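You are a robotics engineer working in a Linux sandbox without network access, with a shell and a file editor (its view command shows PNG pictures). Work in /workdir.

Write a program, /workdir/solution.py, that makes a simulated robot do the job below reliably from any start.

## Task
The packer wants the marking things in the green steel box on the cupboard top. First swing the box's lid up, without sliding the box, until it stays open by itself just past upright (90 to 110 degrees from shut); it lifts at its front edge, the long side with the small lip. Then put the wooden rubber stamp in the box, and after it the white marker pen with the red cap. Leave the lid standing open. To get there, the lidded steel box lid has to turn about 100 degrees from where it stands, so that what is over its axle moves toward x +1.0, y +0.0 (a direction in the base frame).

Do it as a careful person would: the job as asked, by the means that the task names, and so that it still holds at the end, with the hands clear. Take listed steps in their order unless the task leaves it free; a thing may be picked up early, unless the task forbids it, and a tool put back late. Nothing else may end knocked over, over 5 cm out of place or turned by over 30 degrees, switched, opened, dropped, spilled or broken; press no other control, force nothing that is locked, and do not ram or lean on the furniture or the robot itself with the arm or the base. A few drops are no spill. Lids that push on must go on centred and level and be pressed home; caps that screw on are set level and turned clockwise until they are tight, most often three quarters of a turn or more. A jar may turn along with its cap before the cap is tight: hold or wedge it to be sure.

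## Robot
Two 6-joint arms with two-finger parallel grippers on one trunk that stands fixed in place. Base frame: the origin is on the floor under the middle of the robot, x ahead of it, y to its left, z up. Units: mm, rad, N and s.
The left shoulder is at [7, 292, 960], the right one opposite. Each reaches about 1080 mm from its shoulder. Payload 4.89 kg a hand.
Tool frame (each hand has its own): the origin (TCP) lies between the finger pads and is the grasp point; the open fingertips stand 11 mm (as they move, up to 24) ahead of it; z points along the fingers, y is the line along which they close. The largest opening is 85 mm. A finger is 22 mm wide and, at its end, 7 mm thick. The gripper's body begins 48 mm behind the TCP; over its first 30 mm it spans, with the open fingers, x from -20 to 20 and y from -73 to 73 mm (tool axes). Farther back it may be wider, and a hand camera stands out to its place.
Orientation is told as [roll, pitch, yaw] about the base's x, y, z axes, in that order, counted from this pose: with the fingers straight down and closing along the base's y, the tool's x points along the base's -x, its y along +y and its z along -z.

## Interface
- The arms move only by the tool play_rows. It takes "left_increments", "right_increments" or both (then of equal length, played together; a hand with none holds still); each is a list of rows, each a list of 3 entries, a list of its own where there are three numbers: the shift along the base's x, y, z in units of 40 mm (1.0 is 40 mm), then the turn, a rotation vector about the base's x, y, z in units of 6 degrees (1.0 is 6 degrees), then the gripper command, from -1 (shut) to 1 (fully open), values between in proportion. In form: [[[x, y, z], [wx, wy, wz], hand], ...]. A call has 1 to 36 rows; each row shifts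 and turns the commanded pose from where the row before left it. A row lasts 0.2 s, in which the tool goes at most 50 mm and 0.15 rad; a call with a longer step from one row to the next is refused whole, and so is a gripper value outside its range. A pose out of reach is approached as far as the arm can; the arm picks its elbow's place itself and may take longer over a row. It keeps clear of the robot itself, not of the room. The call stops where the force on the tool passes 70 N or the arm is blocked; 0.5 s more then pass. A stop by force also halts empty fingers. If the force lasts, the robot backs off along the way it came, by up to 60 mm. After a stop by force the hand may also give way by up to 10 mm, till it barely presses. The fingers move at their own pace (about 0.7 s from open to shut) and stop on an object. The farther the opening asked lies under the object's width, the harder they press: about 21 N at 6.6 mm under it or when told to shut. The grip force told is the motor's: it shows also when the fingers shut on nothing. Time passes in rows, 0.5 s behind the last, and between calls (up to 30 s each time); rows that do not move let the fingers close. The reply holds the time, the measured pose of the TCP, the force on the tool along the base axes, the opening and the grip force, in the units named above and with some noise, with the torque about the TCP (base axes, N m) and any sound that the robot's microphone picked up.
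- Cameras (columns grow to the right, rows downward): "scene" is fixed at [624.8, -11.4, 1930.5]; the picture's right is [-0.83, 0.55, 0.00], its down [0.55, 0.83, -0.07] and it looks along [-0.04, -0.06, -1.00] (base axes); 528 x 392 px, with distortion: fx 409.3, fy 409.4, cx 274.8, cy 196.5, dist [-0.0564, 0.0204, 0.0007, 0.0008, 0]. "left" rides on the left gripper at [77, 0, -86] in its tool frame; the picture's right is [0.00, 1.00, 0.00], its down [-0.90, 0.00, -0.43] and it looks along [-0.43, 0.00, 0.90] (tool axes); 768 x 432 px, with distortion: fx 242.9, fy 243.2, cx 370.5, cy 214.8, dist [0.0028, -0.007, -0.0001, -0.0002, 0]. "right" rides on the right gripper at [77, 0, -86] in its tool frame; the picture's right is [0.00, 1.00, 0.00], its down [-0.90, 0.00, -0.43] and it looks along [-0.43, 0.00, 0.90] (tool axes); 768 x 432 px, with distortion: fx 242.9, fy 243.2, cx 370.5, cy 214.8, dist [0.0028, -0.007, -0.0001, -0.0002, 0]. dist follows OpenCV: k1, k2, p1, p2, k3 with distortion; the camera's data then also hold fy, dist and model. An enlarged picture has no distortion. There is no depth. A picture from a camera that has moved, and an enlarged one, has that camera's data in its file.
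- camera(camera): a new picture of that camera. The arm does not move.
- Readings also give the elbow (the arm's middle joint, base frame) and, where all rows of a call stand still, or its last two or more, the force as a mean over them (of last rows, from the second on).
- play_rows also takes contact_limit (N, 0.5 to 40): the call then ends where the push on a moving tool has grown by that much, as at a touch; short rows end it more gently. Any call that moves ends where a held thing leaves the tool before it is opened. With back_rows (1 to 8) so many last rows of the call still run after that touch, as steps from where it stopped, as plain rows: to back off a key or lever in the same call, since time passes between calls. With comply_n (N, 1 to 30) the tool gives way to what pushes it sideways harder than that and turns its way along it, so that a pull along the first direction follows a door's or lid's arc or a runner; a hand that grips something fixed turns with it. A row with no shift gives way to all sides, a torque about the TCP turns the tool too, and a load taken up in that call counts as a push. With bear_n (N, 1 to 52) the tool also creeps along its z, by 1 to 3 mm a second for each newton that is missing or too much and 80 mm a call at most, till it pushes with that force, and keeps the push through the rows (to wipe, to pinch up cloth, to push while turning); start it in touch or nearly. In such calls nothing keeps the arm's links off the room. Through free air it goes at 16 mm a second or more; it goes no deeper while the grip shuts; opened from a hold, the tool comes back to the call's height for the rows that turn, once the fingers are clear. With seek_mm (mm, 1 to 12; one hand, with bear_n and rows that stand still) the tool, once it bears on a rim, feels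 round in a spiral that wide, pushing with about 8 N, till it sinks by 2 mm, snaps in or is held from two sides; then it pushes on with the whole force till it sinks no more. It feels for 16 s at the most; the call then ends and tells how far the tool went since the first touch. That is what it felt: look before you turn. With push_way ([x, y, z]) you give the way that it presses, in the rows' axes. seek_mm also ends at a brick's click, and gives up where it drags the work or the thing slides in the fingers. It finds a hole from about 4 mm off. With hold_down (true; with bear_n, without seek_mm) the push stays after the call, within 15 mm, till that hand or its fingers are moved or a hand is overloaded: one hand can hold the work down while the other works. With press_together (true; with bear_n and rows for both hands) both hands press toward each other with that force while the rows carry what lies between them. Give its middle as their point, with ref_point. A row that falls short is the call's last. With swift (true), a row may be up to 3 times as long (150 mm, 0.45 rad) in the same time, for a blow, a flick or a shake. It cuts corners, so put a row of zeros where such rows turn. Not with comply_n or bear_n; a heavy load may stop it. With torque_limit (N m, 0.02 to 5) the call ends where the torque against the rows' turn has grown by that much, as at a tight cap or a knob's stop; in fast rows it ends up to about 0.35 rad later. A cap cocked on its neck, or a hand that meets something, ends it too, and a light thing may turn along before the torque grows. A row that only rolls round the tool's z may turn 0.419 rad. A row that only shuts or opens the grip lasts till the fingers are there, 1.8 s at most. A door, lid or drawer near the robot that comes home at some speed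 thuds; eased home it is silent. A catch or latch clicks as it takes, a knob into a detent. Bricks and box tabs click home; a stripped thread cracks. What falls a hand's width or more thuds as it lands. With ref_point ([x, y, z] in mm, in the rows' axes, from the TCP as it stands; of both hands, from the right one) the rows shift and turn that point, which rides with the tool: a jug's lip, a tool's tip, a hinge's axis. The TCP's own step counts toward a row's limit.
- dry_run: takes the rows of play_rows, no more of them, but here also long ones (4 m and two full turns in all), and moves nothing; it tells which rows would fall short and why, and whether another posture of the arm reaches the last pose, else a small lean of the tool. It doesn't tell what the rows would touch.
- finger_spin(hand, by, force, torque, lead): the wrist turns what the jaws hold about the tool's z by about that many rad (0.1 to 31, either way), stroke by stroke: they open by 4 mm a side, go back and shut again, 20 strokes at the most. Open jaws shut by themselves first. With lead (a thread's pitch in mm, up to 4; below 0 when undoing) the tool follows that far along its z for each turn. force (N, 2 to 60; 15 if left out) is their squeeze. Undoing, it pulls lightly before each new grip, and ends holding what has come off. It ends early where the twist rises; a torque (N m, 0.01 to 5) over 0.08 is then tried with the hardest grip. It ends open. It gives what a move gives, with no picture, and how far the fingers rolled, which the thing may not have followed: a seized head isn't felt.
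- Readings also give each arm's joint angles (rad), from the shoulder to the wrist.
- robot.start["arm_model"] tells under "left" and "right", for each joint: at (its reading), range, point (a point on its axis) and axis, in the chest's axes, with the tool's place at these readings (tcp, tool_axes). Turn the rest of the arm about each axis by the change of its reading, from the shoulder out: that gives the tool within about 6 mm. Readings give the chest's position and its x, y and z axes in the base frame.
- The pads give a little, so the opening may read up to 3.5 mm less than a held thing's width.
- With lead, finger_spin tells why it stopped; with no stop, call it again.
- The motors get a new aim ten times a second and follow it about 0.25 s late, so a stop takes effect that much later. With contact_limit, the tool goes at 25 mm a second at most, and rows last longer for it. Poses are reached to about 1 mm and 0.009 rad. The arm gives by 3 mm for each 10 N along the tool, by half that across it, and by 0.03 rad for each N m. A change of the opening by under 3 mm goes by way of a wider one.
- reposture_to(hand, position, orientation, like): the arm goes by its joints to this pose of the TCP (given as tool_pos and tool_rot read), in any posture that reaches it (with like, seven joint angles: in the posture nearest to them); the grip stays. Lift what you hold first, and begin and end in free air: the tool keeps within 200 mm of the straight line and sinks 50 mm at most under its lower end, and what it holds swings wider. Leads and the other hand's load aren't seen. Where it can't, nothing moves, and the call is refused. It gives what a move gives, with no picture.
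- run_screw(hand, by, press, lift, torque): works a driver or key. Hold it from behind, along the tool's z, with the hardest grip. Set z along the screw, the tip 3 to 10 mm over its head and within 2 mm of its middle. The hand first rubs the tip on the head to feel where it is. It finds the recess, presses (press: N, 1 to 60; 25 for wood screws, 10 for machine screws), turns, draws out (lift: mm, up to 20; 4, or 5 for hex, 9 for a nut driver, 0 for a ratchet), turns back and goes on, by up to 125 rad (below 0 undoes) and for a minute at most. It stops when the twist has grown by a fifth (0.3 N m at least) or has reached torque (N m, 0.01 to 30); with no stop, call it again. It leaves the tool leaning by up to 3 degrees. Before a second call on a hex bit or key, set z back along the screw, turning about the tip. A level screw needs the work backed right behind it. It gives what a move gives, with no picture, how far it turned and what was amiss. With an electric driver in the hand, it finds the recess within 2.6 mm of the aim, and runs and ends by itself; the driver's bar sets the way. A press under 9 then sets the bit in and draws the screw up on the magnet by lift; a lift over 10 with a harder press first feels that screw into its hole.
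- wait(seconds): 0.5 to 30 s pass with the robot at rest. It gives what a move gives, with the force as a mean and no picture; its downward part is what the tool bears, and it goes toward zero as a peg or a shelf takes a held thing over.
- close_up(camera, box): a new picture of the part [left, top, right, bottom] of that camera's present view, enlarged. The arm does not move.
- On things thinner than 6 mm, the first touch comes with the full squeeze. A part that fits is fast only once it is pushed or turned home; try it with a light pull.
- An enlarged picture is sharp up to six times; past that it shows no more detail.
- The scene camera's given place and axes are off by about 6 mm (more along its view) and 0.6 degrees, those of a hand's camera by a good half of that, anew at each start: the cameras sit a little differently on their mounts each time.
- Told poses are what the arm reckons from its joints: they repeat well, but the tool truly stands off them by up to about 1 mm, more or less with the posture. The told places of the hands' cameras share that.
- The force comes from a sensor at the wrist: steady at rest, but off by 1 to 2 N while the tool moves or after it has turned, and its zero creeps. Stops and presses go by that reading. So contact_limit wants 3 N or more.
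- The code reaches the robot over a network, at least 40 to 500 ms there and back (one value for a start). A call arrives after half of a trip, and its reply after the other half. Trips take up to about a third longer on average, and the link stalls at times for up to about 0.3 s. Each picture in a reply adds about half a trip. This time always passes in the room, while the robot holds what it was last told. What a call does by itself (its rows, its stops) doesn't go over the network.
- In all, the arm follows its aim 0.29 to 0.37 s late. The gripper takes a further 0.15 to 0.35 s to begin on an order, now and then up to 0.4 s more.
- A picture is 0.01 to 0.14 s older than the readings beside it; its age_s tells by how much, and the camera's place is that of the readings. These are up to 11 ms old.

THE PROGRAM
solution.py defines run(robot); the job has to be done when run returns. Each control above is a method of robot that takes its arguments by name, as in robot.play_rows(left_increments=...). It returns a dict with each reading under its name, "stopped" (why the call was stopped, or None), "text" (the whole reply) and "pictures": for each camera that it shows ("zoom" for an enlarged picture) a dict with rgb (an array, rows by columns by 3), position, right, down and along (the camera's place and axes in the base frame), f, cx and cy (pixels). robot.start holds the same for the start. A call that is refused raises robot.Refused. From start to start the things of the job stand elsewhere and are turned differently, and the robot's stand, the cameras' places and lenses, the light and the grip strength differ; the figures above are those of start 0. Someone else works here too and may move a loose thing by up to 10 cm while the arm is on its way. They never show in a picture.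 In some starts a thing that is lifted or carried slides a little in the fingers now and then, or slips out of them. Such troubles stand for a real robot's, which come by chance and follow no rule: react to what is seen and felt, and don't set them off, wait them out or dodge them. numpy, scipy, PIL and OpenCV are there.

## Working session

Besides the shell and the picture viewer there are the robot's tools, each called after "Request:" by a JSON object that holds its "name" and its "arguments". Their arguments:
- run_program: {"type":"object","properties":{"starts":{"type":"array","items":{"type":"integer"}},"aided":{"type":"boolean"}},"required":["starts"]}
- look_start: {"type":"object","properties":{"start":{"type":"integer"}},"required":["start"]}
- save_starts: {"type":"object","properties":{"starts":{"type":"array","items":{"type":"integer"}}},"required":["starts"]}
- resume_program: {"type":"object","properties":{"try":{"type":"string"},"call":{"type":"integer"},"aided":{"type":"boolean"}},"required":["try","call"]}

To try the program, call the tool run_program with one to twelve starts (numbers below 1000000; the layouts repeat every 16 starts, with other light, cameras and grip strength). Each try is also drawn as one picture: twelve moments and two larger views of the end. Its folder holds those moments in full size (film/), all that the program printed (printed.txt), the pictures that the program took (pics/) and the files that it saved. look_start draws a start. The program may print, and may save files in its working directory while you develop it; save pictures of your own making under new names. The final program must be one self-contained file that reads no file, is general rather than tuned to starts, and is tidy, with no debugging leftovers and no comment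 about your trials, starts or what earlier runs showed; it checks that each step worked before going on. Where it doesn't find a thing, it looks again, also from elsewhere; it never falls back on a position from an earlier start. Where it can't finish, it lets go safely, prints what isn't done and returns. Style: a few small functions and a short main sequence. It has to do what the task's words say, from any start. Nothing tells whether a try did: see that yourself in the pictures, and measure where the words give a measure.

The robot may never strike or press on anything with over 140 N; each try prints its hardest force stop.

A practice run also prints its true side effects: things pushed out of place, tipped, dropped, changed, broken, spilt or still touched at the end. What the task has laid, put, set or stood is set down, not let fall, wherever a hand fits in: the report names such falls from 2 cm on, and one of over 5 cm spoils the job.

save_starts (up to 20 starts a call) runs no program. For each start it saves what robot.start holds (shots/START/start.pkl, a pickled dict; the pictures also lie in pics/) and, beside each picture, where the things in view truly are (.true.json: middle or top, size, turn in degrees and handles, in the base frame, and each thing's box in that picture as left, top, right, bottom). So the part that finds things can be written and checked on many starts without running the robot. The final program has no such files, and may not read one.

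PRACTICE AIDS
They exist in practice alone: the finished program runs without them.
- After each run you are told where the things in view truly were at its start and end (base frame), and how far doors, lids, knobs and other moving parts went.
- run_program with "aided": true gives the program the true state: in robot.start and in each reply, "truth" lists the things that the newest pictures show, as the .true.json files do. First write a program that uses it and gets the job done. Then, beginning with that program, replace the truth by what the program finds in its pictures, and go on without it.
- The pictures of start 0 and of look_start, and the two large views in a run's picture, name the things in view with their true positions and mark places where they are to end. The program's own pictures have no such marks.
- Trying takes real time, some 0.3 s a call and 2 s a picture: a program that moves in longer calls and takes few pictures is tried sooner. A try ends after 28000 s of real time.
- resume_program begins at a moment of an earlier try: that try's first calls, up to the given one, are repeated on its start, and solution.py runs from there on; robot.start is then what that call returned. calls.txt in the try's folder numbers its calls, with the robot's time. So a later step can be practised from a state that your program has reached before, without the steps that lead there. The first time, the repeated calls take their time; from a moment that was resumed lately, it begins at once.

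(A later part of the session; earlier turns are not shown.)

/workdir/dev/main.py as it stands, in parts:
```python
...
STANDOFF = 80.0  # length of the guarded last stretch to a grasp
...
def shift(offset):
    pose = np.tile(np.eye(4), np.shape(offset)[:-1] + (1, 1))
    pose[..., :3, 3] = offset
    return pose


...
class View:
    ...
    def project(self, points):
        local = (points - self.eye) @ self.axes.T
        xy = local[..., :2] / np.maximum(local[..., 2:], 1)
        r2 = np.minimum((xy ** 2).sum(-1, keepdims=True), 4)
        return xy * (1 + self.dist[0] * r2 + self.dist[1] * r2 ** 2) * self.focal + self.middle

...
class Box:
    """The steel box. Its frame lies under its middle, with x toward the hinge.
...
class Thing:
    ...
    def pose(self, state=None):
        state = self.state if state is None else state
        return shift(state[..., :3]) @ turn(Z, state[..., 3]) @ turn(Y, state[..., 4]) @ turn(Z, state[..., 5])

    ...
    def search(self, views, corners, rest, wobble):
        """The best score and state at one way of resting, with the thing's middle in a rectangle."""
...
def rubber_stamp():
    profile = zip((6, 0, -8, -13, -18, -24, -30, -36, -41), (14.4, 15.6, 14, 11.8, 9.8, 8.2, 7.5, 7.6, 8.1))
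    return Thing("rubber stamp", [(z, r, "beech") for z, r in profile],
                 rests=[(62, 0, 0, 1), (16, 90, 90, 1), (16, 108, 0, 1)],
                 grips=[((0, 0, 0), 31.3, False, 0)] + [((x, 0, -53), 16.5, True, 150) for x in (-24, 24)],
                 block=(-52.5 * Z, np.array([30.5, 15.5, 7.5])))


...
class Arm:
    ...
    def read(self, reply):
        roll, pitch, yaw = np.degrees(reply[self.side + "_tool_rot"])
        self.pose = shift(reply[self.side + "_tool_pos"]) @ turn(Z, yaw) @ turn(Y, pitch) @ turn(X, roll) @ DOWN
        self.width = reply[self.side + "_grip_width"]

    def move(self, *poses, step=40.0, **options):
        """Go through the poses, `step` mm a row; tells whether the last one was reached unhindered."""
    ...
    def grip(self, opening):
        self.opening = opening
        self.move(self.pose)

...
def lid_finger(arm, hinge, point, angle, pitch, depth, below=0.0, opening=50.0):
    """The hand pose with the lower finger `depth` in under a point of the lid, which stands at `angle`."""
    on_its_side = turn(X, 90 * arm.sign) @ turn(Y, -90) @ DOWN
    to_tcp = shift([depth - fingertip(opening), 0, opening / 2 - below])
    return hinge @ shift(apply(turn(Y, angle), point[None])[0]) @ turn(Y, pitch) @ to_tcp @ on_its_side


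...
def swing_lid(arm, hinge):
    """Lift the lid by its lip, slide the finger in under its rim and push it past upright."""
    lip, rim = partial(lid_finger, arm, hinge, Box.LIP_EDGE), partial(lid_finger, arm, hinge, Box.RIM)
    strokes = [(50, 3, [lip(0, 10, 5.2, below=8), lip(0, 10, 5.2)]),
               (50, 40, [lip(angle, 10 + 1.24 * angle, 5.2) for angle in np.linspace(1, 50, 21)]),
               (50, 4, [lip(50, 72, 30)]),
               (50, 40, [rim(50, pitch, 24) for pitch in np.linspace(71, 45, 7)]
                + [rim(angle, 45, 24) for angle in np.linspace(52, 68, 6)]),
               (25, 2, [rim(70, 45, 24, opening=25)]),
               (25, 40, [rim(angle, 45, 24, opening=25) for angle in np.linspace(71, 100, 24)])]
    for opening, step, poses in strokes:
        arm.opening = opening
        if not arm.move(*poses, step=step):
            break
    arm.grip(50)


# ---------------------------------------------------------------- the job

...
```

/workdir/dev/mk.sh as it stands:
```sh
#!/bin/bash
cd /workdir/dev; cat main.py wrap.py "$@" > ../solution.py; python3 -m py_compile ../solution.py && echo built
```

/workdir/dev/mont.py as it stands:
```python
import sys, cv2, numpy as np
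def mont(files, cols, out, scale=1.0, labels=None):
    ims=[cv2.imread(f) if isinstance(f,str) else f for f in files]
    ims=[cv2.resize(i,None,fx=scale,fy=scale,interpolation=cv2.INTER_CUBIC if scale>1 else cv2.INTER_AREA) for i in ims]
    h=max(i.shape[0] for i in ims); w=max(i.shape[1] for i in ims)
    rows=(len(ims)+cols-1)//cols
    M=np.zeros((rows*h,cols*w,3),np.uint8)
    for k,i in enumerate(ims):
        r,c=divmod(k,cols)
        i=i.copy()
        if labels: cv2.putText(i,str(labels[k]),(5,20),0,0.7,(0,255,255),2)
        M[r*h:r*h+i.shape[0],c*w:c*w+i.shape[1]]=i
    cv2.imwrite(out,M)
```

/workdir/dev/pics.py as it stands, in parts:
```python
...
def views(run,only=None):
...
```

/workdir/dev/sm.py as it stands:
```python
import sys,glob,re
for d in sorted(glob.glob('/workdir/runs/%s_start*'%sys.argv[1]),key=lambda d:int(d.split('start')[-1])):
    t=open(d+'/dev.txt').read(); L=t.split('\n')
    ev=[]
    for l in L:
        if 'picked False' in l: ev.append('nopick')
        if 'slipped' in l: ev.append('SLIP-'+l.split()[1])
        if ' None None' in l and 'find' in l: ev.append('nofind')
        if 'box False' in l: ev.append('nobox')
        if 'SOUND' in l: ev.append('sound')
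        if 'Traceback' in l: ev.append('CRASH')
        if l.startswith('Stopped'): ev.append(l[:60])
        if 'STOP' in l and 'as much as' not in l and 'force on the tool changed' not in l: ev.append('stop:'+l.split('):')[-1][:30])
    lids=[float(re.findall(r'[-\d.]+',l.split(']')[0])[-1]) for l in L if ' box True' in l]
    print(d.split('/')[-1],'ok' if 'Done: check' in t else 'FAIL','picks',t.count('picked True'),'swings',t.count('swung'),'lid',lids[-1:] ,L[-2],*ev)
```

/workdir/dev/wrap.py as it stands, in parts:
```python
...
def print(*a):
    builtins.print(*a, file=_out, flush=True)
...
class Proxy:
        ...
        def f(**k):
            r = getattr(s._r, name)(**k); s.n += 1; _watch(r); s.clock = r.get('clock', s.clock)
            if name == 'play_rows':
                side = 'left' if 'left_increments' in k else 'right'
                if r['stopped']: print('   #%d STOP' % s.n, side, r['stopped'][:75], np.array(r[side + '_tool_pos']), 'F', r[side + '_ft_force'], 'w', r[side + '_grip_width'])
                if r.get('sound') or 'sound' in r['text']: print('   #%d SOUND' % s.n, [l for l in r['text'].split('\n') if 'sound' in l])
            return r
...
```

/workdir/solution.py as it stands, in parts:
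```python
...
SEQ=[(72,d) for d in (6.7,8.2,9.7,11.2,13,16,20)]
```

Request:
{"name": "resume_program", "arguments": {"try": "025_start79", "call": 25, "aided": true}}

```text
start 79: the program ran to its end; ended at 68 s after 23 calls; force stops 0; side effects: cash box lid is still touched; picture: runs/029_start79/film.png
truly, at the start (base frame, mm): lidded steel box lid middle [748.0, -50.0, 926.0], turned to -0.0 degrees (shut 0.0, open 105.0); rubber stamp middle [822.0, -419.0, 889.0], turned 147.0 degrees; marker pen middle [750.0, 190.0, 859.0], turned -180.0 degrees
truly, at the end (base frame, mm): lidded steel box lid middle [806.0, -48.0, 980.0], turned to 41.8 degrees (shut 0.0, open 105.0); rubber stamp middle [822.0, -419.0, 889.0], turned 147.0 degrees; marker pen middle [750.0, 190.0, 859.0], turned -180.0 degrees; lidded steel box middle [771.0, -49.0, 876.0], turned -89.0 degrees; ink pad middle [928.0, -300.0, 858.0], turned -90.0 degrees; packing card middle [1070.0, -50.0, 851.0], turned -90.0 degrees; kitchen scale tare button middle [994.0, 182.0, 869.0], slid to -0.0 (shut 0.0, open 2.0); order card middle [738.0, -420.0, 851.0], turned -86.0 degrees; voided card middle [1100.0, -230.0, 851.0], turned -90.0 degrees
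truly, parts that move: lidded steel box lid turns from 0 (shut) to 105 (open) degrees: -0 at the start, -0 to 49.4 on the way, 41.8 at the end; kitchen scale tare button slides from 0 (shut) to 2 (open) mm: -0 at the start, -0 to -0 on the way, -0 at the end
hinge [834.6 -66.3 906.8] [-0.1  0.2  0.1]
start [ 742.2  -66.2 1066.3] F tool [-0.3  1.8 -1.8] w 50.4 lid 49.3 [837.0, -50.0, 904.0]
72 6.7 [ 742.2  -66.2 1066.3] F tool [ 1.6  2.5 -4.1] w 50.7 lid 49.3 [837.0, -50.0, 904.0]
72 8.2 [ 741.9  -66.  1065.2] F tool [ 2.2  4.5 -9.6] w 51.2 lid 48.9 [837.0, -50.0, 904.0]
72 9.7 [ 743.5  -66.  1062.2] F tool [ 1.2  3.6 -8.1] w 51.2 lid 46.8 [844.0, -49.0, 904.0]
72 11.2 [ 744.   -66.  1061.1] F tool [ -0.2   5.5 -10.6] w 51.5 lid 46.6 [844.0, -49.0, 904.0]
72 13 [ 745.8  -66.8 1056.6] F tool [ 0.5  4.4 -6.1] w 51.2 lid 44.5 [850.0, -48.0, 904.0]
72 16 [ 745.2  -66.5 1056.6] F tool [ 2.6  4.6 -6.7] w 51.2 lid 44.3 [850.0, -48.0, 904.0]
72 20 [ 747.1  -65.9 1051.2] F tool [ 1.1  4.5 -4.5] w 51.2 lid 41.8 [857.0, -47.0, 904.0]
```

```bash
cd /workdir/dev; python3 - <<'EOF'
import mont,cv2,glob
F=sorted(glob.glob('/workdir/runs/029_start79/pics/*zoom*.png'))
ims=[cv2.resize(cv2.imread(f),(384,300),interpolation=cv2.INTER_AREA) for f in F]
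mont.mont(ims,4,'m4.png',1,list(range(len(F))))
EOF
```

```text
(no output)
```

View /workdir/dev/m4.png

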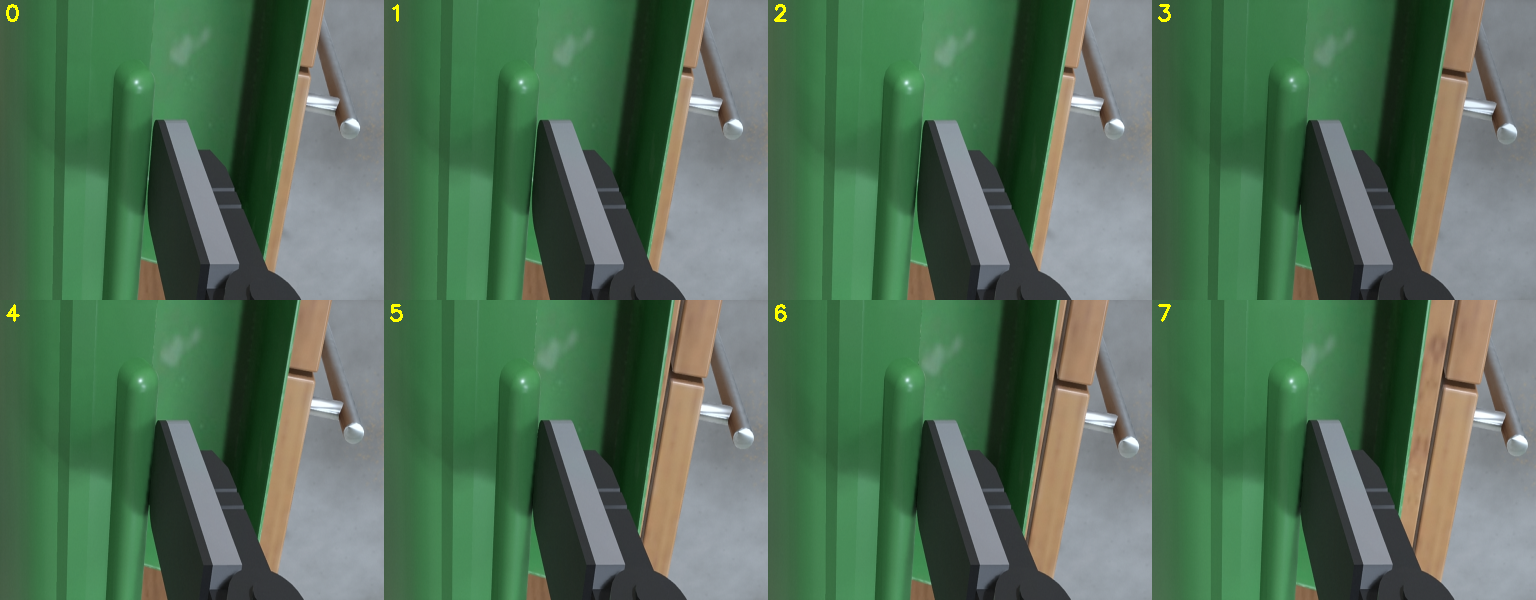

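```bash
cd /workdir/dev; cat > exp2.py <<'EOF'

np.set_printoptions(precision=1, suppress=True)
def run(robot):
    arm = Arm.__new__(Arm); arm.robot, arm.side, arm.sign, arm.opening = robot, 'right', -1, 50
    arm.read(robot.start)
    def truth():
        c = robot.camera(camera='right')
        return {t['name']: t for t in c['truth']}['lidded steel box lid']
    def force():
        return np.array(robot.wait(seconds=0.5)['right_mean force'])
    mine = arm.pose @ inv(lid_finger(arm, np.eye(4), Box.LIP_EDGE, 0, 10, 5.2))
    print('hinge as felt', mine[:3, 3], truth()['pivot'])
    for angle, rel, dx, dz in SEQ:
        t = truth(); p0 = np.array(t['pivot'])
        hinge = shift([p0[0] + dx, -66, 904 + dz])
        lip = partial(lid_finger, arm, hinge, Box.LIP_EDGE)
        arm.move(lip(0, 10, 5.2, below=4), step=3)
        up = [lip(a, 10 + a * (angle + rel - 10) / angle, 5.2) for a in np.linspace(0, angle, 11)]
        arm.move(*up); f0 = force(); t1 = truth(); F = []
        for d in (9, 13, 20):
            arm.move(lip(angle, angle + rel, d), step=3); F.append(round(float((force() - f0) @ arm.pose[:3, 2]), 1))
        t2 = truth()
        arm.move(up[-1], step=4); arm.move(*up[::-1])
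        print(angle, rel, dx, dz, 'f0', f0, 'along', F, 'lid', t1['now'], t2['now'], 'slid', t1['pivot'][0] - p0[0], t2['pivot'][0] - p0[0])
EOF
(cat main.py exp2.py; echo "SEQ=[(12,28,0,0),(12,22,0,0),(12,35,0,0),(12,16,0,0),(12,28,-1.5,2),(12,22,-1.5,2),(12,35,-1.5,2),(12,28,1.5,-2),(12,28,-2.5,2),(12,35,-2.5,2),(12,22,-2.5,2)]") > ../solution.py
```

```text
(no output)
```

Request:
{"name": "resume_program", "arguments": {"try": "025_start79", "call": 24, "aided": true}}

```text
start 79: the program ran to its end; ended at 241 s after 155 calls; force stops 0; side effects: none; picture: runs/030_start79/film.png
truly, at the start (base frame, mm): lidded steel box lid middle [748.0, -50.0, 926.0], turned to -0.0 degrees (shut 0.0, open 105.0); rubber stamp middle [822.0, -419.0, 889.0], turned 147.0 degrees; marker pen middle [750.0, 190.0, 859.0], turned -180.0 degrees
truly, at the end (base frame, mm): lidded steel box lid middle [770.0, -50.0, 926.0], turned to -0.0 degrees (shut 0.0, open 105.0); rubber stamp middle [822.0, -419.0, 889.0], turned 147.0 degrees; marker pen middle [750.0, 190.0, 859.0], turned -180.0 degrees; lidded steel box middle [772.0, -50.0, 876.0], turned -89.0 degrees; ink pad middle [928.0, -300.0, 858.0], turned -90.0 degrees; order card middle [738.0, -420.0, 851.0], turned -86.0 degrees; right packing cupboard door middle [657.0, -373.0, 665.0], turned to 0.0 degrees (shut 0.0, open 108.0); packing card middle [1070.0, -50.0, 851.0], turned -90.0 degrees; kitchen scale tare button middle [994.0, 182.0, 869.0], slid to -0.0 (shut 0.0, open 2.0)
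truly, parts that move: lidded steel box lid turns from 0 (shut) to 105 (open) degrees: -0 at the start, -0 to 12 on the way, -0 at the end; kitchen scale tare button slides from 0 (shut) to 2 (open) mm: -0 at the start, -0 to -0 on the way, -0 at the end; spray bottle trigger turns from 0 (shut) to 20 (open) degrees: -0 at the start, -0 to -0 on the way, -0 at the end; right packing cupboard door turns from 0 (shut) to 108 (open) degrees: 0 at the start, 0 to 0 on the way, 0 at the end
hinge as felt [835.7 -64.6 905.9] [837.0, -50.0, 904.0]
12 28 0 0 f0 [ 0.  -0.2 -2.5] along [-2.6, -2.7, -2.7] lid 11.5 11.7 slid 0.0 1.0
12 22 0 0 f0 [-0.  -0.2 -2.2] along [-1.6, -2.1, -2.1] lid 11.7 11.6 slid 0.0 1.0
12 35 0 0 f0 [-0.2  0.  -2.7] along [-3.1, -2.9, -3.0] lid 11.4 11.4 slid 0.0 1.0
12 16 0 0 f0 [-0.2 -0.1 -2.7] along [-2.2, -1.3, -1.7] lid 11.5 11.8 slid 0.0 1.0
12 28 -1.5 2 f0 [-0.4  0.5 -2.8] along [-2.4, -2.3, -2.1] lid 11.8 11.9 slid 0.0 1.0
12 22 -1.5 2 f0 [ 0.8  0.2 -0.8] along [-0.0, -0.4, -4.1] lid -0.0 -0.0 slid 4.0 4.0
12 35 -1.5 2 f0 [-0.8 -0.4 -1.8] along [-2.1, -2.2, -2.3] lid 11.5 11.5 slid 0.0 1.0
12 28 1.5 -2 f0 [ 0.7 -0.  -0.9] along [-0.9, -0.5, -2.0] lid -0.0 -0.0 slid 8.0 8.0
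12 28 -2.5 2 f0 [ 0.6  0.1 -0.5] along [-0.2, -0.9, -5.2] lid -0.0 -0.0 slid 0.0 0.0
12 35 -2.5 2 f0 [ 0.3  0.4 -0.3] along [-0.1, -0.3, -5.2] lid -0.0 -0.0 slid 1.0 1.0
12 22 -2.5 2 f0 [-0.1  0.6 -0.3] along [0.0, 0.5, -5.9] lid -0.0 -0.0 slid 1.0 1.0
```

```bash
cd /workdir/dev; export OMP_NUM_THREADS=1 OPENBLAS_NUM_THREADS=1; python3 - <<'EOF'
s=open('main.py').read()
old=s[s.index("    strokes = [(50, 3,"):s.index("# ---------------------------------------------------------------- the job")]
new='''    lift = [lip(angle, 10 + 1.9 * angle, 5.2) for angle in np.linspace(0, 15, 11)]
    arm.move(lip(0, 10, 5.2, below=8), lift[0], step=3)
    arm.move(*lift[1:])
    if not arm.move(lip(15, 38.5, 30), step=4, contact_limit=6):
        arm.move(*lift[::-1])  # the finger is caught: ease the lid shut again
        return
    strokes = [(50, 40, [rim(angle, min(45, 35 + angle / 4), 24) for angle in np.linspace(16, 68, 23)]),
               (25, 2, [rim(70, 45, 24, opening=25)]),
               (25, 40, [rim(angle, 45, 24, opening=25) for angle in np.linspace(71, 100, 24)])]
    for opening, step, poses in strokes:
        arm.opening = opening
        if not arm.move(*poses, step=step):
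            break
    arm.grip(50)


'''
open('main.py','w').write(s.replace(old,new))
EOF
cat > exp3.py <<'EOF'

def run(robot):
    arm = Arm.__new__(Arm); arm.robot, arm.side, arm.sign, arm.opening = robot, 'right', -1, 50
    arm.read(robot.start)
    hinge = arm.pose @ inv(lid_finger(arm, np.eye(4), Box.LIP_EDGE, 0, 10, 5.2))
    swing_lid(arm, hinge); arm.move(arm.pose @ shift(-STANDOFF * Z), step=15); robot.camera(camera='scene')
EOF
cat main.py exp3.py > ../solution.py
python3 - <<'EOF'
import pics,mont,cv2,numpy as np,glob
N=[int(f.split('/')[-1][:3]) for f in sorted(glob.glob('/workdir/runs/025_start86/pics/*right.png'))]
V=pics.views('025_start86',N[-14:-6]); ims=[]
for n in N[-14:-6]:
    v=V[n]; c=v.project(np.array([900,-145,887.])); S=2.5
    ims.append(cv2.warpAffine(v.bgr,np.float32([[S,0,120-S*c[0]],[0,S,110-S*c[1]]]),(240,220),flags=cv2.INTER_CUBIC))
mont.mont(ims,4,'m5.png')
EOF
```

```text
(no output)
```

Request:
{"name": "resume_program", "arguments": {"try": "025_start79", "call": 24, "aided": true}}

```text
start 79: the program ran to its end; ended at 67 s after 9 calls; force stops 0; side effects: none; picture: runs/031_start79/film.png
truly, at the start (base frame, mm): lidded steel box lid middle [748.0, -50.0, 926.0], turned to -0.0 degrees (shut 0.0, open 105.0); rubber stamp middle [822.0, -419.0, 889.0], turned 147.0 degrees; marker pen middle [750.0, 190.0, 859.0], turned -180.0 degrees
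truly, at the end (base frame, mm): lidded steel box lid middle [883.0, -49.0, 984.0], turned to 105.0 degrees (shut 0.0, open 105.0); rubber stamp middle [822.0, -419.0, 889.0], turned 147.0 degrees; cash box top [753.0, -50.0, 854.0], turned -90.0 degrees; marker pen middle [750.0, 190.0, 859.0], turned -180.0 degrees; lidded steel box middle [753.0, -50.0, 876.0], turned -90.0 degrees; ink pad middle [928.0, -300.0, 858.0], turned -90.0 degrees; packing card middle [1070.0, -50.0, 851.0], turned -90.0 degrees; kitchen scale tare button middle [994.0, 182.0, 869.0], slid to -0.0 (shut 0.0, open 2.0); voided card middle [1100.0, -230.0, 851.0], turned -90.0 degrees
truly, parts that move: lidded steel box lid turns from 0 (shut) to 105 (open) degrees: -0 at the start, -0 to 105 on the way, 105 at the end; right packing cupboard door turns from 0 (shut) to 108 (open) degrees: 0 at the start, 0 to 0 on the way, 0 at the end; kitchen scale tare button slides from 0 (shut) to 2 (open) mm: -0 at the start, -0 to -0 on the way, -0 at the end
```

View /workdir/dev/m5.png

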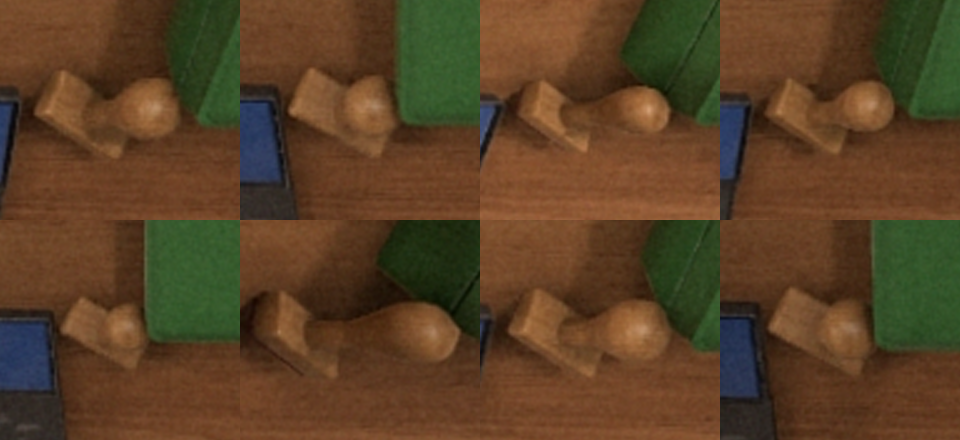

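```bash
cd /workdir/dev; export OMP_NUM_THREADS=1 OPENBLAS_NUM_THREADS=1; sed -i 's/rests=\[(62, 0, 0, 1), (16, 90, 90, 1), (16, 108, 0, 1)\]/rests=[(62, 0, 0, 1), (16, 90, 90, 1), (16, 108, 0, 1), (55, 45, 90, 0.8)]/' main.py; python3 - <<'EOF'
import pics,numpy as np,glob,main as M,pickle
np.set_printoptions(precision=1,suppress=True)
N=[int(f.split('/')[-1][:3]) for f in sorted(glob.glob('/workdir/runs/025_start86/pics/*t.png'))]
V=pics.views('025_start86',N[-26:-18]); th=M.rubber_stamp()
for vs,c in (([V[n] for n in N[-26:-24]],np.array([[725,-400],[1150,50]])),([V[n] for n in N[-24:-18]],[800,0]+M.AREA)):
    for h,t,s,o in th.rests:
        sc,st=th.search(vs,c,(851+h,t,s),(1,1,.5,4,t>0,0)); print(round(sc,2),st)
EOF
./mk.sh; cat >> sm.py <<'EOF'
    e=[l for l in L if ' box True' in l]
    if len(e)>2:
        P=[[float(x) for x in re.findall(r'-?\d+\.?\d*',l.split('[')[1].split(']')[0])[:2]]+[float(x) for x in re.findall(r'-?\d+\.?\d*',l.split('[')[2].split(']')[0])[:2]] for l in (e[0],e[-1])]
        print('      box moved %.0f %.0f'%tuple(P[1][i]-P[1][i+2]-P[0][i]+P[0][i+2] for i in (0,1)))
EOF
sed -i "s/,L\[-2\],\*ev)/,L[-2],*ev,end='')/; s/    if len(e)>2:/    if len(e)<=2: print()\n    else:/; s/'      box moved/' | box moved/" sm.py; python3 sm.py 019 | cut -c1-150 | head -3
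```

```text
0.14 [ 892.  -141.2  913.     3.4    0.     0. ]
0.18 [ 905.5 -173.5  867.  -113.5   90.    90. ]
0.15 [ 904.6 -173.3  867.4 -125.9   95.7    0. ]
0.28 [ 888.5 -141.1  909.7  148.8   35.9   90. ]
0.14 [ 889.6 -143.1  913.  -175.4    0.     0. ]
0.19 [ 904.9 -175.8  867.  -140.8   90.    90. ]
0.2 [ 904.9 -176.6  867.  -125.   108.     0. ]
0.28 [ 888.5 -141.6  910.3  149.7   35.5   90. ]
built
019_start40 ok picks 3 swings 1 lid [105.1] calls 97 clock 203.0 stop: the held thing left the tool; SLIP-marker | box moved 0 0
019_start42 ok picks 2 swings 1 lid [104.7] calls 83 clock 189.5 | box moved 0 0
019_start43 ok picks 2 swings 1 lid [105.3] calls 83 clock 181.2 | box moved 0 0
```

Request:
{"name": "run_program", "arguments": {"starts": [80,81,82,83,84,85,87,88,89,90,91,95], "aided": true}}

```text
start 80: the program ran to its end; ended at 230 s after 112 calls; force stops 0; side effects: none; picture: runs/032_start80/film.png
truly, at the start (base frame, mm): lidded steel box lid middle [798.0, -50.0, 926.0], turned to -0.0 degrees (shut 0.0, open 105.0); rubber stamp middle [853.0, -327.0, 889.0], turned -103.0 degrees; marker pen middle [800.0, 190.0, 859.0], turned 180.0 degrees
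truly, at the end (base frame, mm): lidded steel box lid middle [934.0, -50.0, 984.0], turned to 105.0 degrees (shut 0.0, open 105.0); rubber stamp middle [824.0, -112.0, 893.0], turned -103.0 degrees; cash box top [804.0, -50.0, 854.0], turned -90.0 degrees; marker pen middle [806.0, 1.0, 863.0], turned -136.0 degrees
truly, parts that move: lidded steel box lid turns from 0 (shut) to 105 (open) degrees: -0 at the start, -0 to 105 on the way, 105 at the end; kitchen scale tare button slides from 0 (shut) to 2 (open) mm: -0 at the start, -0 to -0 on the way, -0 at the end; right packing cupboard door turns from 0 (shut) to 108 (open) degrees: 0 at the start, 0 to 0 on the way, 0 at the end; left packing cupboard door turns from 0 (shut) to 108 (open) degrees: 0 at the start, 0 to 0 on the way, 0 at the end

start 81: the program ran to its end; ended at 151 s after 73 calls; force stops 0; side effects: none; picture: runs/032_start81/film.png
truly, at the start (base frame, mm): lidded steel box lid middle [798.0, 0.0, 926.0], turned to -0.0 degrees (shut 0.0, open 105.0); rubber stamp middle [764.0, -188.0, 889.0], turned -176.0 degrees; marker pen middle [800.0, 240.0, 859.0], turned 180.0 degrees
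truly, at the end (base frame, mm): lidded steel box lid middle [803.0, 0.0, 926.0], turned to -0.0 degrees (shut 0.0, open 105.0); rubber stamp middle [764.0, -188.0, 889.0], turned -176.0 degrees; marker pen middle [800.0, 240.0, 859.0], turned 180.0 degrees
truly, parts that move: lidded steel box lid turns from 0 (shut) to 105 (open) degrees: -0 at the start, -0 to 15.2 on the way, -0 at the end; kitchen scale tare button slides from 0 (shut) to 2 (open) mm: -0 at the start, -0 to -0 on the way, -0 at the end; spray bottle trigger turns from 0 (shut) to 20 (open) degrees: -0 at the start, -0 to -0 on the way, -0 at the end; right packing cupboard door turns from 0 (shut) to 108 (open) degrees: 0 at the start, 0 to 0 on the way, 0 at the end

start 82: the program ran to its end; ended at 171 s after 73 calls; force stops 0; side effects: none; picture: runs/032_start82/film.png
truly, at the start (base frame, mm): lidded steel box lid middle [798.0, -50.0, 926.0], turned to -0.0 degrees (shut 0.0, open 105.0); rubber stamp middle [865.0, -329.0, 889.0], turned -92.0 degrees; marker pen middle [800.0, 190.0, 859.0], turned 180.0 degrees
truly, at the end (base frame, mm): lidded steel box lid middle [801.0, -50.0, 926.0], turned to -0.0 degrees (shut 0.0, open 105.0); rubber stamp middle [865.0, -329.0, 889.0], turned -92.0 degrees; marker pen middle [800.0, 190.0, 859.0], turned 180.0 degrees
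truly, parts that move: lidded steel box lid turns from 0 (shut) to 105 (open) degrees: -0 at the start, -0 to 14.9 on the way, -0 at the end; kitchen scale tare button slides from 0 (shut) to 2 (open) mm: -0 at the start, -0 to -0 on the way, -0 at the end; spray bottle trigger turns from 0 (shut) to 20 (open) degrees: -0 at the start, -0 to -0 on the way, -0 at the end; right packing cupboard door turns from 0 (shut) to 108 (open) degrees: 0 at the start, 0 to 0 on the way, 0 at the end

start 83: the program ran to its end; ended at 176 s after 74 calls; force stops 0; side effects: none; picture: runs/032_start83/film.png
truly, at the start (base frame, mm): lidded steel box lid middle [848.0, 50.0, 926.0], turned to -0.0 degrees (shut 0.0, open 105.0); rubber stamp middle [826.0, -153.0, 889.0], turned -157.0 degrees; marker pen middle [850.0, 290.0, 859.0], turned 180.0 degrees
truly, at the end (base frame, mm): lidded steel box lid middle [856.0, 49.0, 926.0], turned to -0.0 degrees (shut 0.0, open 105.0); rubber stamp middle [826.0, -153.0, 889.0], turned -157.0 degrees; marker pen middle [850.0, 290.0, 859.0], turned 180.0 degrees
truly, parts that move: lidded steel box lid turns from 0 (shut) to 105 (open) degrees: -0 at the start, -0 to 14.9 on the way, -0 at the end; kitchen scale tare button slides from 0 (shut) to 2 (open) mm: -0 at the start, -0 to -0 on the way, -0 at the end; right packing cupboard door turns from 0 (shut) to 108 (open) degrees: 0 at the start, 0 to 0 on the way, 0 at the end

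start 84: the program ran to its end; ended at 164 s after 73 calls; force stops 0; side effects: none; picture: runs/032_start84/film.png
truly, at the start (base frame, mm): lidded steel box lid middle [848.0, -50.0, 926.0], turned to -0.0 degrees (shut 0.0, open 105.0); rubber stamp middle [820.0, -281.0, 889.0], turned -64.0 degrees; marker pen middle [850.0, 190.0, 859.0], turned 180.0 degrees
truly, at the end (base frame, mm): lidded steel box lid middle [853.0, -50.0, 926.0], turned to -0.0 degrees (shut 0.0, open 105.0); rubber stamp middle [820.0, -281.0, 889.0], turned -64.0 degrees; marker pen middle [850.0, 190.0, 859.0], turned 180.0 degrees
truly, parts that move: lidded steel box lid turns from 0 (shut) to 105 (open) degrees: -0 at the start, -0 to 14.3 on the way, -0 at the end; kitchen scale tare button slides from 0 (shut) to 2 (open) mm: -0 at the start, -0 to -0 on the way, -0 at the end; right packing cupboard door turns from 0 (shut) to 108 (open) degrees: 0 at the start, 0 to 0 on the way, 0 at the end

start 85: the program ran to its end; ended at 152 s after 74 calls; force stops 0; side effects: none; picture: runs/032_start85/film.png
truly, at the start (base frame, mm): lidded steel box lid middle [748.0, 50.0, 926.0], turned to -0.0 degrees (shut 0.0, open 105.0); rubber stamp middle [802.0, -155.0, 889.0], turned 35.0 degrees; marker pen middle [750.0, 290.0, 859.0], turned 180.0 degrees
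truly, at the end (base frame, mm): lidded steel box lid middle [755.0, 49.0, 926.0], turned to -0.0 degrees (shut 0.0, open 105.0); rubber stamp middle [802.0, -155.0, 889.0], turned 35.0 degrees; marker pen middle [750.0, 290.0, 859.0], turned 180.0 degrees; order card middle [738.0, -320.0, 851.0], turned -86.0 degrees; measuring jug middle [778.0, -530.0, 922.0], turned -90.0 degrees
truly, parts that move: lidded steel box lid turns from 0 (shut) to 105 (open) degrees: -0 at the start, -0 to 14.5 on the way, -0 at the end; kitchen scale tare button slides from 0 (shut) to 2 (open) mm: -0 at the start, -0 to -0 on the way, -0 at the end; right packing cupboard door turns from 0 (shut) to 108 (open) degrees: 0 at the start, 0 to 0 on the way, 0 at the end

start 87: the program ran to its end; ended at 154 s after 75 calls; force stops 0; side effects: none; picture: runs/032_start87/film.png
truly, at the start (base frame, mm): lidded steel box lid middle [848.0, 0.0, 926.0], turned to -0.0 degrees (shut 0.0, open 105.0); rubber stamp middle [949.0, -431.0, 889.0], turned -180.0 degrees; marker pen middle [850.0, 240.0, 859.0], turned 180.0 degrees
truly, at the end (base frame, mm): lidded steel box lid middle [858.0, 0.0, 926.0], turned to -0.0 degrees (shut 0.0, open 105.0); rubber stamp middle [949.0, -431.0, 889.0], turned -180.0 degrees; marker pen middle [850.0, 240.0, 859.0], turned 180.0 degrees
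truly, parts that move: lidded steel box lid turns from 0 (shut) to 105 (open) degrees: -0 at the start, -0 to 15 on the way, -0 at the end; kitchen scale tare button slides from 0 (shut) to 2 (open) mm: -0 at the start, -0 to -0 on the way, -0 at the end; right packing cupboard door turns from 0 (shut) to 108 (open) degrees: 0 at the start, 0 to 0 on the way, 0 at the end

start 88: the program ran to its end; ended at 206 s after 87 calls; force stops 0; side effects: none; picture: runs/032_start88/film.png
truly, at the start (base frame, mm): lidded steel box lid middle [798.0, -50.0, 926.0], turned to -0.0 degrees (shut 0.0, open 105.0); rubber stamp middle [957.0, -422.0, 889.0], turned -20.0 degrees; marker pen middle [800.0, 190.0, 859.0], turned -180.0 degrees
truly, at the end (base frame, mm): lidded steel box lid middle [933.0, -50.0, 984.0], turned to 105.0 degrees (shut 0.0, open 105.0); rubber stamp middle [824.0, -121.0, 893.0], turned -20.0 degrees; cash box top [803.0, -50.0, 854.0], turned -90.0 degrees; marker pen middle [805.0, 3.0, 863.0], turned -137.0 degrees
truly, parts that move: lidded steel box lid turns from 0 (shut) to 105 (open) degrees: -0 at the start, -0 to 105 on the way, 105 at the end; kitchen scale tare button slides from 0 (shut) to 2 (open) mm: -0 at the start, -0 to -0 on the way, -0 at the end; right packing cupboard door turns from 0 (shut) to 108 (open) degrees: 0 at the start, 0 to 0 on the way, 0 at the end; left packing cupboard door turns from 0 (shut) to 108 (open) degrees: 0 at the start, 0 to 0 on the way, 0 at the end

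start 89: the program ran to its end; ended at 309 s after 136 calls; force stops 0; side effects: none; picture: runs/032_start89/film.png
truly, at the start (base frame, mm): lidded steel box lid middle [798.0, 0.0, 926.0], turned to -0.0 degrees (shut 0.0, open 105.0); rubber stamp middle [837.0, -178.0, 889.0], turned 159.0 degrees; marker pen middle [800.0, 240.0, 859.0], turned 180.0 degrees
truly, at the end (base frame, mm): lidded steel box lid middle [940.0, 0.0, 984.0], turned to 105.0 degrees (shut 0.0, open 105.0); rubber stamp middle [829.0, -72.0, 893.0], turned 158.0 degrees; cash box top [810.0, 0.0, 854.0], turned -90.0 degrees; marker pen middle [831.0, 2.0, 863.0], turned 113.0 degrees
truly, parts that move: lidded steel box lid turns from 0 (shut) to 105 (open) degrees: -0 at the start, -0 to 105 on the way, 105 at the end; kitchen scale tare button slides from 0 (shut) to 2 (open) mm: -0 at the start, -0 to -0 on the way, -0 at the end; right packing cupboard door turns from 0 (shut) to 108 (open) degrees: 0 at the start, 0 to 0 on the way, 0 at the end; spray bottle trigger turns from 0 (shut) to 20 (open) degrees: -0 at the start, -0 to -0 on the way, -0 at the end; left packing cupboard door turns from 0 (shut) to 108 (open) degrees: 0 at the start, 0 to 0 on the way, 0 at the end

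start 90: the program ran to its end; ended at 256 s after 111 calls; force stops 0; side effects: none; picture: runs/032_start90/film.png
truly, at the start (base frame, mm): lidded steel box lid middle [748.0, -50.0, 926.0], turned to -0.0 degrees (shut 0.0, open 105.0); rubber stamp middle [714.0, -259.0, 889.0], turned 167.0 degrees; marker pen middle [750.0, 190.0, 859.0], turned -180.0 degrees
truly, at the end (base frame, mm): lidded steel box lid middle [889.0, -47.0, 984.0], turned to 105.0 degrees (shut 0.0, open 105.0); rubber stamp middle [742.0, -121.0, 893.0], turned 166.0 degrees; cash box top [759.0, -50.0, 854.0], turned -89.0 degrees; marker pen middle [759.0, 4.0, 863.0], turned -136.0 degrees; order card middle [738.0, -420.0, 851.0], turned -86.0 degrees
truly, parts that move: lidded steel box lid turns from 0 (shut) to 105 (open) degrees: -0 at the start, -0 to 105 on the way, 105 at the end; kitchen scale tare button slides from 0 (shut) to 2 (open) mm: -0 at the start, -0 to -0 on the way, -0 at the end; right packing cupboard door turns from 0 (shut) to 108 (open) degrees: 0 at the start, 0 to 0 on the way, 0 at the end; left packing cupboard door turns from 0 (shut) to 108 (open) degrees: 0 at the start, 0 to 0 on the way, 0 at the end

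start 91: the program ran to its end; ended at 156 s after 73 calls; force stops 0; side effects: none; picture: runs/032_start91/film.png
truly, at the start (base frame, mm): lidded steel box lid middle [798.0, 0.0, 926.0], turned to -0.0 degrees (shut 0.0, open 105.0); rubber stamp middle [834.0, -274.0, 889.0], turned -153.0 degrees; marker pen middle [800.0, 240.0, 859.0], turned -180.0 degrees
truly, at the end (base frame, mm): lidded steel box lid middle [801.0, 0.0, 926.0], turned to -0.0 degrees (shut 0.0, open 105.0); rubber stamp middle [834.0, -274.0, 889.0], turned -153.0 degrees; marker pen middle [800.0, 240.0, 859.0], turned -180.0 degrees
truly, parts that move: lidded steel box lid turns from 0 (shut) to 105 (open) degrees: -0 at the start, -0 to 15 on the way, -0 at the end; kitchen scale tare button slides from 0 (shut) to 2 (open) mm: -0 at the start, -0 to -0 on the way, -0 at the end; right packing cupboard door turns from 0 (shut) to 108 (open) degrees: 0 at the start, 0 to 0 on the way, 0 at the end

start 95: the program ran to its end; ended at 148 s after 73 calls; force stops 0; side effects: none; picture: runs/032_start95/film.png
truly, at the start (base frame, mm): lidded steel box lid middle [748.0, -50.0, 926.0], turned to -0.0 degrees (shut 0.0, open 105.0); rubber stamp middle [822.0, -419.0, 889.0], turned 147.0 degrees; marker pen middle [750.0, 190.0, 859.0], turned -180.0 degrees
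truly, at the end (base frame, mm): lidded steel box lid middle [753.0, -50.0, 926.0], turned to -0.0 degrees (shut 0.0, open 105.0); rubber stamp middle [822.0, -419.0, 889.0], turned 147.0 degrees; marker pen middle [750.0, 190.0, 859.0], turned -180.0 degrees; order card middle [738.0, -420.0, 851.0], turned -86.0 degrees
truly, parts that move: lidded steel box lid turns from 0 (shut) to 105 (open) degrees: -0 at the start, -0 to 14.9 on the way, -0 at the end; kitchen scale tare button slides from 0 (shut) to 2 (open) mm: -0 at the start, -0 to -0 on the way, -0 at the end; right packing cupboard door turns from 0 (shut) to 108 (open) degrees: 0 at the start, 0 to 0 on the way, 0 at the end
```

```bash
cd /workdir/dev; python3 sm.py 032
```

```text
032_start80 ok picks 2 swings 3 lid [105.8] calls 112 clock 230.3 | box moved 4 -0
032_start81 FAIL picks 0 swings 4 lid [0.3] calls 73 clock 151.4 Stopped, as the lid did not stay open. Not done: open the li | box moved 5 0
032_start82 FAIL picks 0 swings 4 lid [0.1] calls 73 clock 170.4 Stopped, as the lid did not stay open. Not done: open the li | box moved 3 -0
032_start83 FAIL picks 0 swings 4 lid [-0.0] calls 74 clock 176.0 Stopped, as the lid did not stay open. Not done: open the li | box moved 8 -1
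032_start84 FAIL picks 0 swings 4 lid [-0.6] calls 73 clock 163.9 Stopped, as the lid did not stay open. Not done: open the li | box moved 6 0
032_start85 FAIL picks 0 swings 4 lid [0.1] calls 74 clock 152.0 Stopped, as the lid did not stay open. Not done: open the li | box moved 7 -1
032_start87 FAIL picks 0 swings 4 lid [-0.2] calls 75 clock 154.3 Stopped, as the lid did not stay open. Not done: open the li | box moved 10 0
032_start88 ok picks 2 swings 1 lid [105.2] calls 87 clock 205.9 | box moved 3 0
032_start89 ok picks 2 swings 4 lid [101.5] calls 136 clock 309.2 nopick | box moved 10 0
032_start90 ok picks 2 swings 3 lid [105.4] calls 111 clock 256.4 | box moved 9 2
032_start91 FAIL picks 0 swings 4 lid [-0.4] calls 73 clock 155.7 Stopped, as the lid did not stay open. Not done: open the li | box moved 3 0
032_start95 FAIL picks 0 swings 4 lid [0.2] calls 73 clock 148.3 Stopped, as the lid did not stay open. Not done: open the li | box moved 5 1
```

```bash
cd /workdir/dev; for s in 81 84 88 90; do sed -n 1,/open.the.lid/p ../runs/032_start$s/dev.txt | grep "STOP\|swung\|box True" | sed 's/stopped in row//; s/the force on the tool changed by as much as//; s/(.err., array//; s/  */ /g' | cut -c1-100 | sed -n 2,8p; echo; done; grep -n "lid\|slide" main_v0.py | head -30
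```

```text
#20 box True [799.5 -2.1 851.3 0.1 0. ] ([-0.5, -2.1, 1.3]), 'lid', -0.0)
 #23 STOP right 10 (right hand): [700.6 -17. 926.3] F [0.2, 0.2, 0.0] w 50.4
 #26 STOP right 4 (right hand): [722.9 -17.4 978.2] F [-0.1, 0.3, -1.7] w 50.4
#27 swung [696.1 -17.1 936.4] hd 91 lean 80
#33 box True [800.8 -2.8 851.3 0.2 0.2] ([-1.2, -2.8, 1.3]), 'lid', -0.0)
 #36 STOP right 11 (right hand): [702.3 -18.1 925.4] F [0.2, 0.2, -0.2] w 50.4
 #39 STOP right 4 (right hand): [724.6 -17.8 979.9] F [0.0, 0.1, -1.7] w 50.4

#20 box True [848.5 -50.3 849. 0.1 0. ] ([-1.5, -0.3, -1. ]), 'lid', -0.0)
 #23 STOP right 11 (right hand): [751.3 -65.5 924. ] F [-0.3, -0.3, -0.2] w 50.4
 #26 STOP right 4 (right hand): [772.3 -65.8 976.8] F [-1.5, -1.4, -1.0] w 50.8
#27 swung [748.9 -64.7 932.5] hd 92 lean 80
#33 box True [848.5 -50.2 849. -0. -0.2] ([-2.5, -0.2, -1. ]), 'lid', -0.0)
 #36 STOP right 12 (right hand): [752.1 -65.2 923.8] F [-0.4, -0.3, -0.2] w 50.4
 #39 STOP right 4 (right hand): [773.7 -65. 976. ] F [-0.6, -0.5, -2.1] w 50.4

#20 box True [800.5 -50.3 850.2 -0. 0. ] ([ 0.5, -0.3, 0.2]), 'lid', -0.0)
 #23 STOP right 9 (right hand): [701.1 -65.7 924.8] F [-0.4, 0.4, 0.1] w 50.4
#30 swung [ 924.6 -65.3 1081.1] hd 90 lean 45
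#36 box True [802.9 -49.8 850.2 0.2 105.5] ([-0.1, 0.2, 0.2]), 'lid', 105.0)

#20 box True [751.3 -50.4 851.2 0.4 0. ] ([ 1.3, -0.4, 1.2]), 'lid', -0.0)
 #23 STOP right 9 (right hand): [650.9 -66. 926. ] F [-0.1, -0.2, 0.0] w 50.4
 #26 STOP right 5 (right hand): [675.9 -65.4 977.3] F [0.4, -0.8, -2.7] w 50.4
#27 swung [647.3 -66.5 935.4] hd 90 lean 80
#33 box True [753.4 -50.4 851.2 0.8 0.2] ([ 1.4, -0.4, 1.2]), 'lid', -0.0)
 #36 STOP right 9 (right hand): [652.9 -66.9 926.9] F [-0.8, -0.1, -0.4] w 50.4
 #39 STOP right 5 (right hand): [677.4 -66.8 976.4] F [0.2, -0.1, -1.7] w 50.4

1:"""Swing the green box's lid open, then put the rubber stamp and the marker pen in the box.
149:    Its state is (x, y, z, yaw, lid angle).
161:        """The poses of the body and of the lid."""
168:        body, lid = self.poses(state)
172:            for part in (apply(body, self.BODY), apply(lid, self.LID), apply(lid, self.LIP)):
200:        body, lid = self.poses()
202:                     apply(lid, cells[wall | (cells[:, 2] == 1)] * [84, 125, 26] + 54 * Z),
203:                     apply(lid, grid([0], np.arange(-45, 46, 9), [98]))]
216:        """Whether the thing keeps out of the place behind the hinge, where the open lid leans."""
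427:        """View a point of the top from as steeply above as the arm can, in front of the lid."""
470:        solid = np.ones(len(cells), bool)
473:            solid &= ~(steep & (view.sample(view.bare(or_vivid=True), cells) > 0.5))
474:        solid = ndimage.binary_opening(solid.reshape(shape), np.ones((4, 4, 1)))
475:        solid &= ndimage.binary_dilation(solid.cumprod(2), np.ones((9, 9, 1)))  # it stands, and overhangs a little
476:        self.clutter = cells[solid.ravel()]
661:def swing_lid(bench, arm):
662:    """One try at lifting the lid by its lip with the lower finger and pushing it past upright."""
668:        """The lower finger `depth` in under a point of the lid, which stands at `angle`."""
696:def open_lid(bench):
707:            swing_lid(bench, arm)
713:    raise NotDone("the lid did not stay open")
726:        raise NotDone("the last look does not show the lid open and the stamp in the box")
732:             ("open the lid", lambda: open_lid(bench)),
```

```bash
cd /workdir/dev; python3 - <<'EOF'
s=open('main.py').read()
old=s[s.index("    lift = [lip(angle, 10 + 1.9"):s.index("               (25, 2, [rim(70")]
new='''    strokes = [(50, 3, [lip(0, 10, 5.2, below=8), lip(0, 10, 5.2)]),
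               (50, 40, [lip(angle, 10 + 1.24 * angle, np.interp(angle, [15, 50], [5.2, 8]))
                         for angle in np.linspace(1, 50, 21)]),
               (50, 3, [lip(50, 72, 18)]),
               (50, 40, [rim(50, pitch, depth) for pitch, depth in np.linspace((71, 12), (45, 24), 8)]
                + [rim(angle, 45, 24) for angle in np.linspace(52, 68, 6)]),
'''
open('main.py','w').write(s.replace(old,new))
EOF
cat main.py exp3.py > ../solution.py
```

```text
(no output)
```

Request:
{"name": "resume_program", "arguments": {"try": "025_start79", "call": 24, "aided": true}}

```text
start 79: the program ran to its end; ended at 67 s after 9 calls; force stops 0; side effects: none; picture: runs/033_start79/film.png
truly, at the start (base frame, mm): lidded steel box lid middle [748.0, -50.0, 926.0], turned to -0.0 degrees (shut 0.0, open 105.0); rubber stamp middle [822.0, -419.0, 889.0], turned 147.0 degrees; marker pen middle [750.0, 190.0, 859.0], turned -180.0 degrees
truly, at the end (base frame, mm): lidded steel box lid middle [881.0, -50.0, 984.0], turned to 105.0 degrees (shut 0.0, open 105.0); rubber stamp middle [822.0, -419.0, 889.0], turned 147.0 degrees; cash box top [751.0, -50.0, 854.0], turned -90.0 degrees; marker pen middle [750.0, 190.0, 859.0], turned -180.0 degrees; lidded steel box middle [751.0, -50.0, 876.0], turned -90.0 degrees; ink pad middle [928.0, -300.0, 858.0], turned -90.0 degrees; packing card middle [1070.0, -50.0, 851.0], turned -90.0 degrees; kitchen scale tare button middle [994.0, 182.0, 869.0], slid to -0.0 (shut 0.0, open 2.0); voided card middle [1100.0, -230.0, 851.0], turned -90.0 degrees
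truly, parts that move: lidded steel box lid turns from 0 (shut) to 105 (open) degrees: -0 at the start, -0 to 105 on the way, 105 at the end; right packing cupboard door turns from 0 (shut) to 108 (open) degrees: 0 at the start, 0 to 0 on the way, 0 at the end; kitchen scale tare button slides from 0 (shut) to 2 (open) mm: -0 at the start, -0 to -0 on the way, -0 at the end
```

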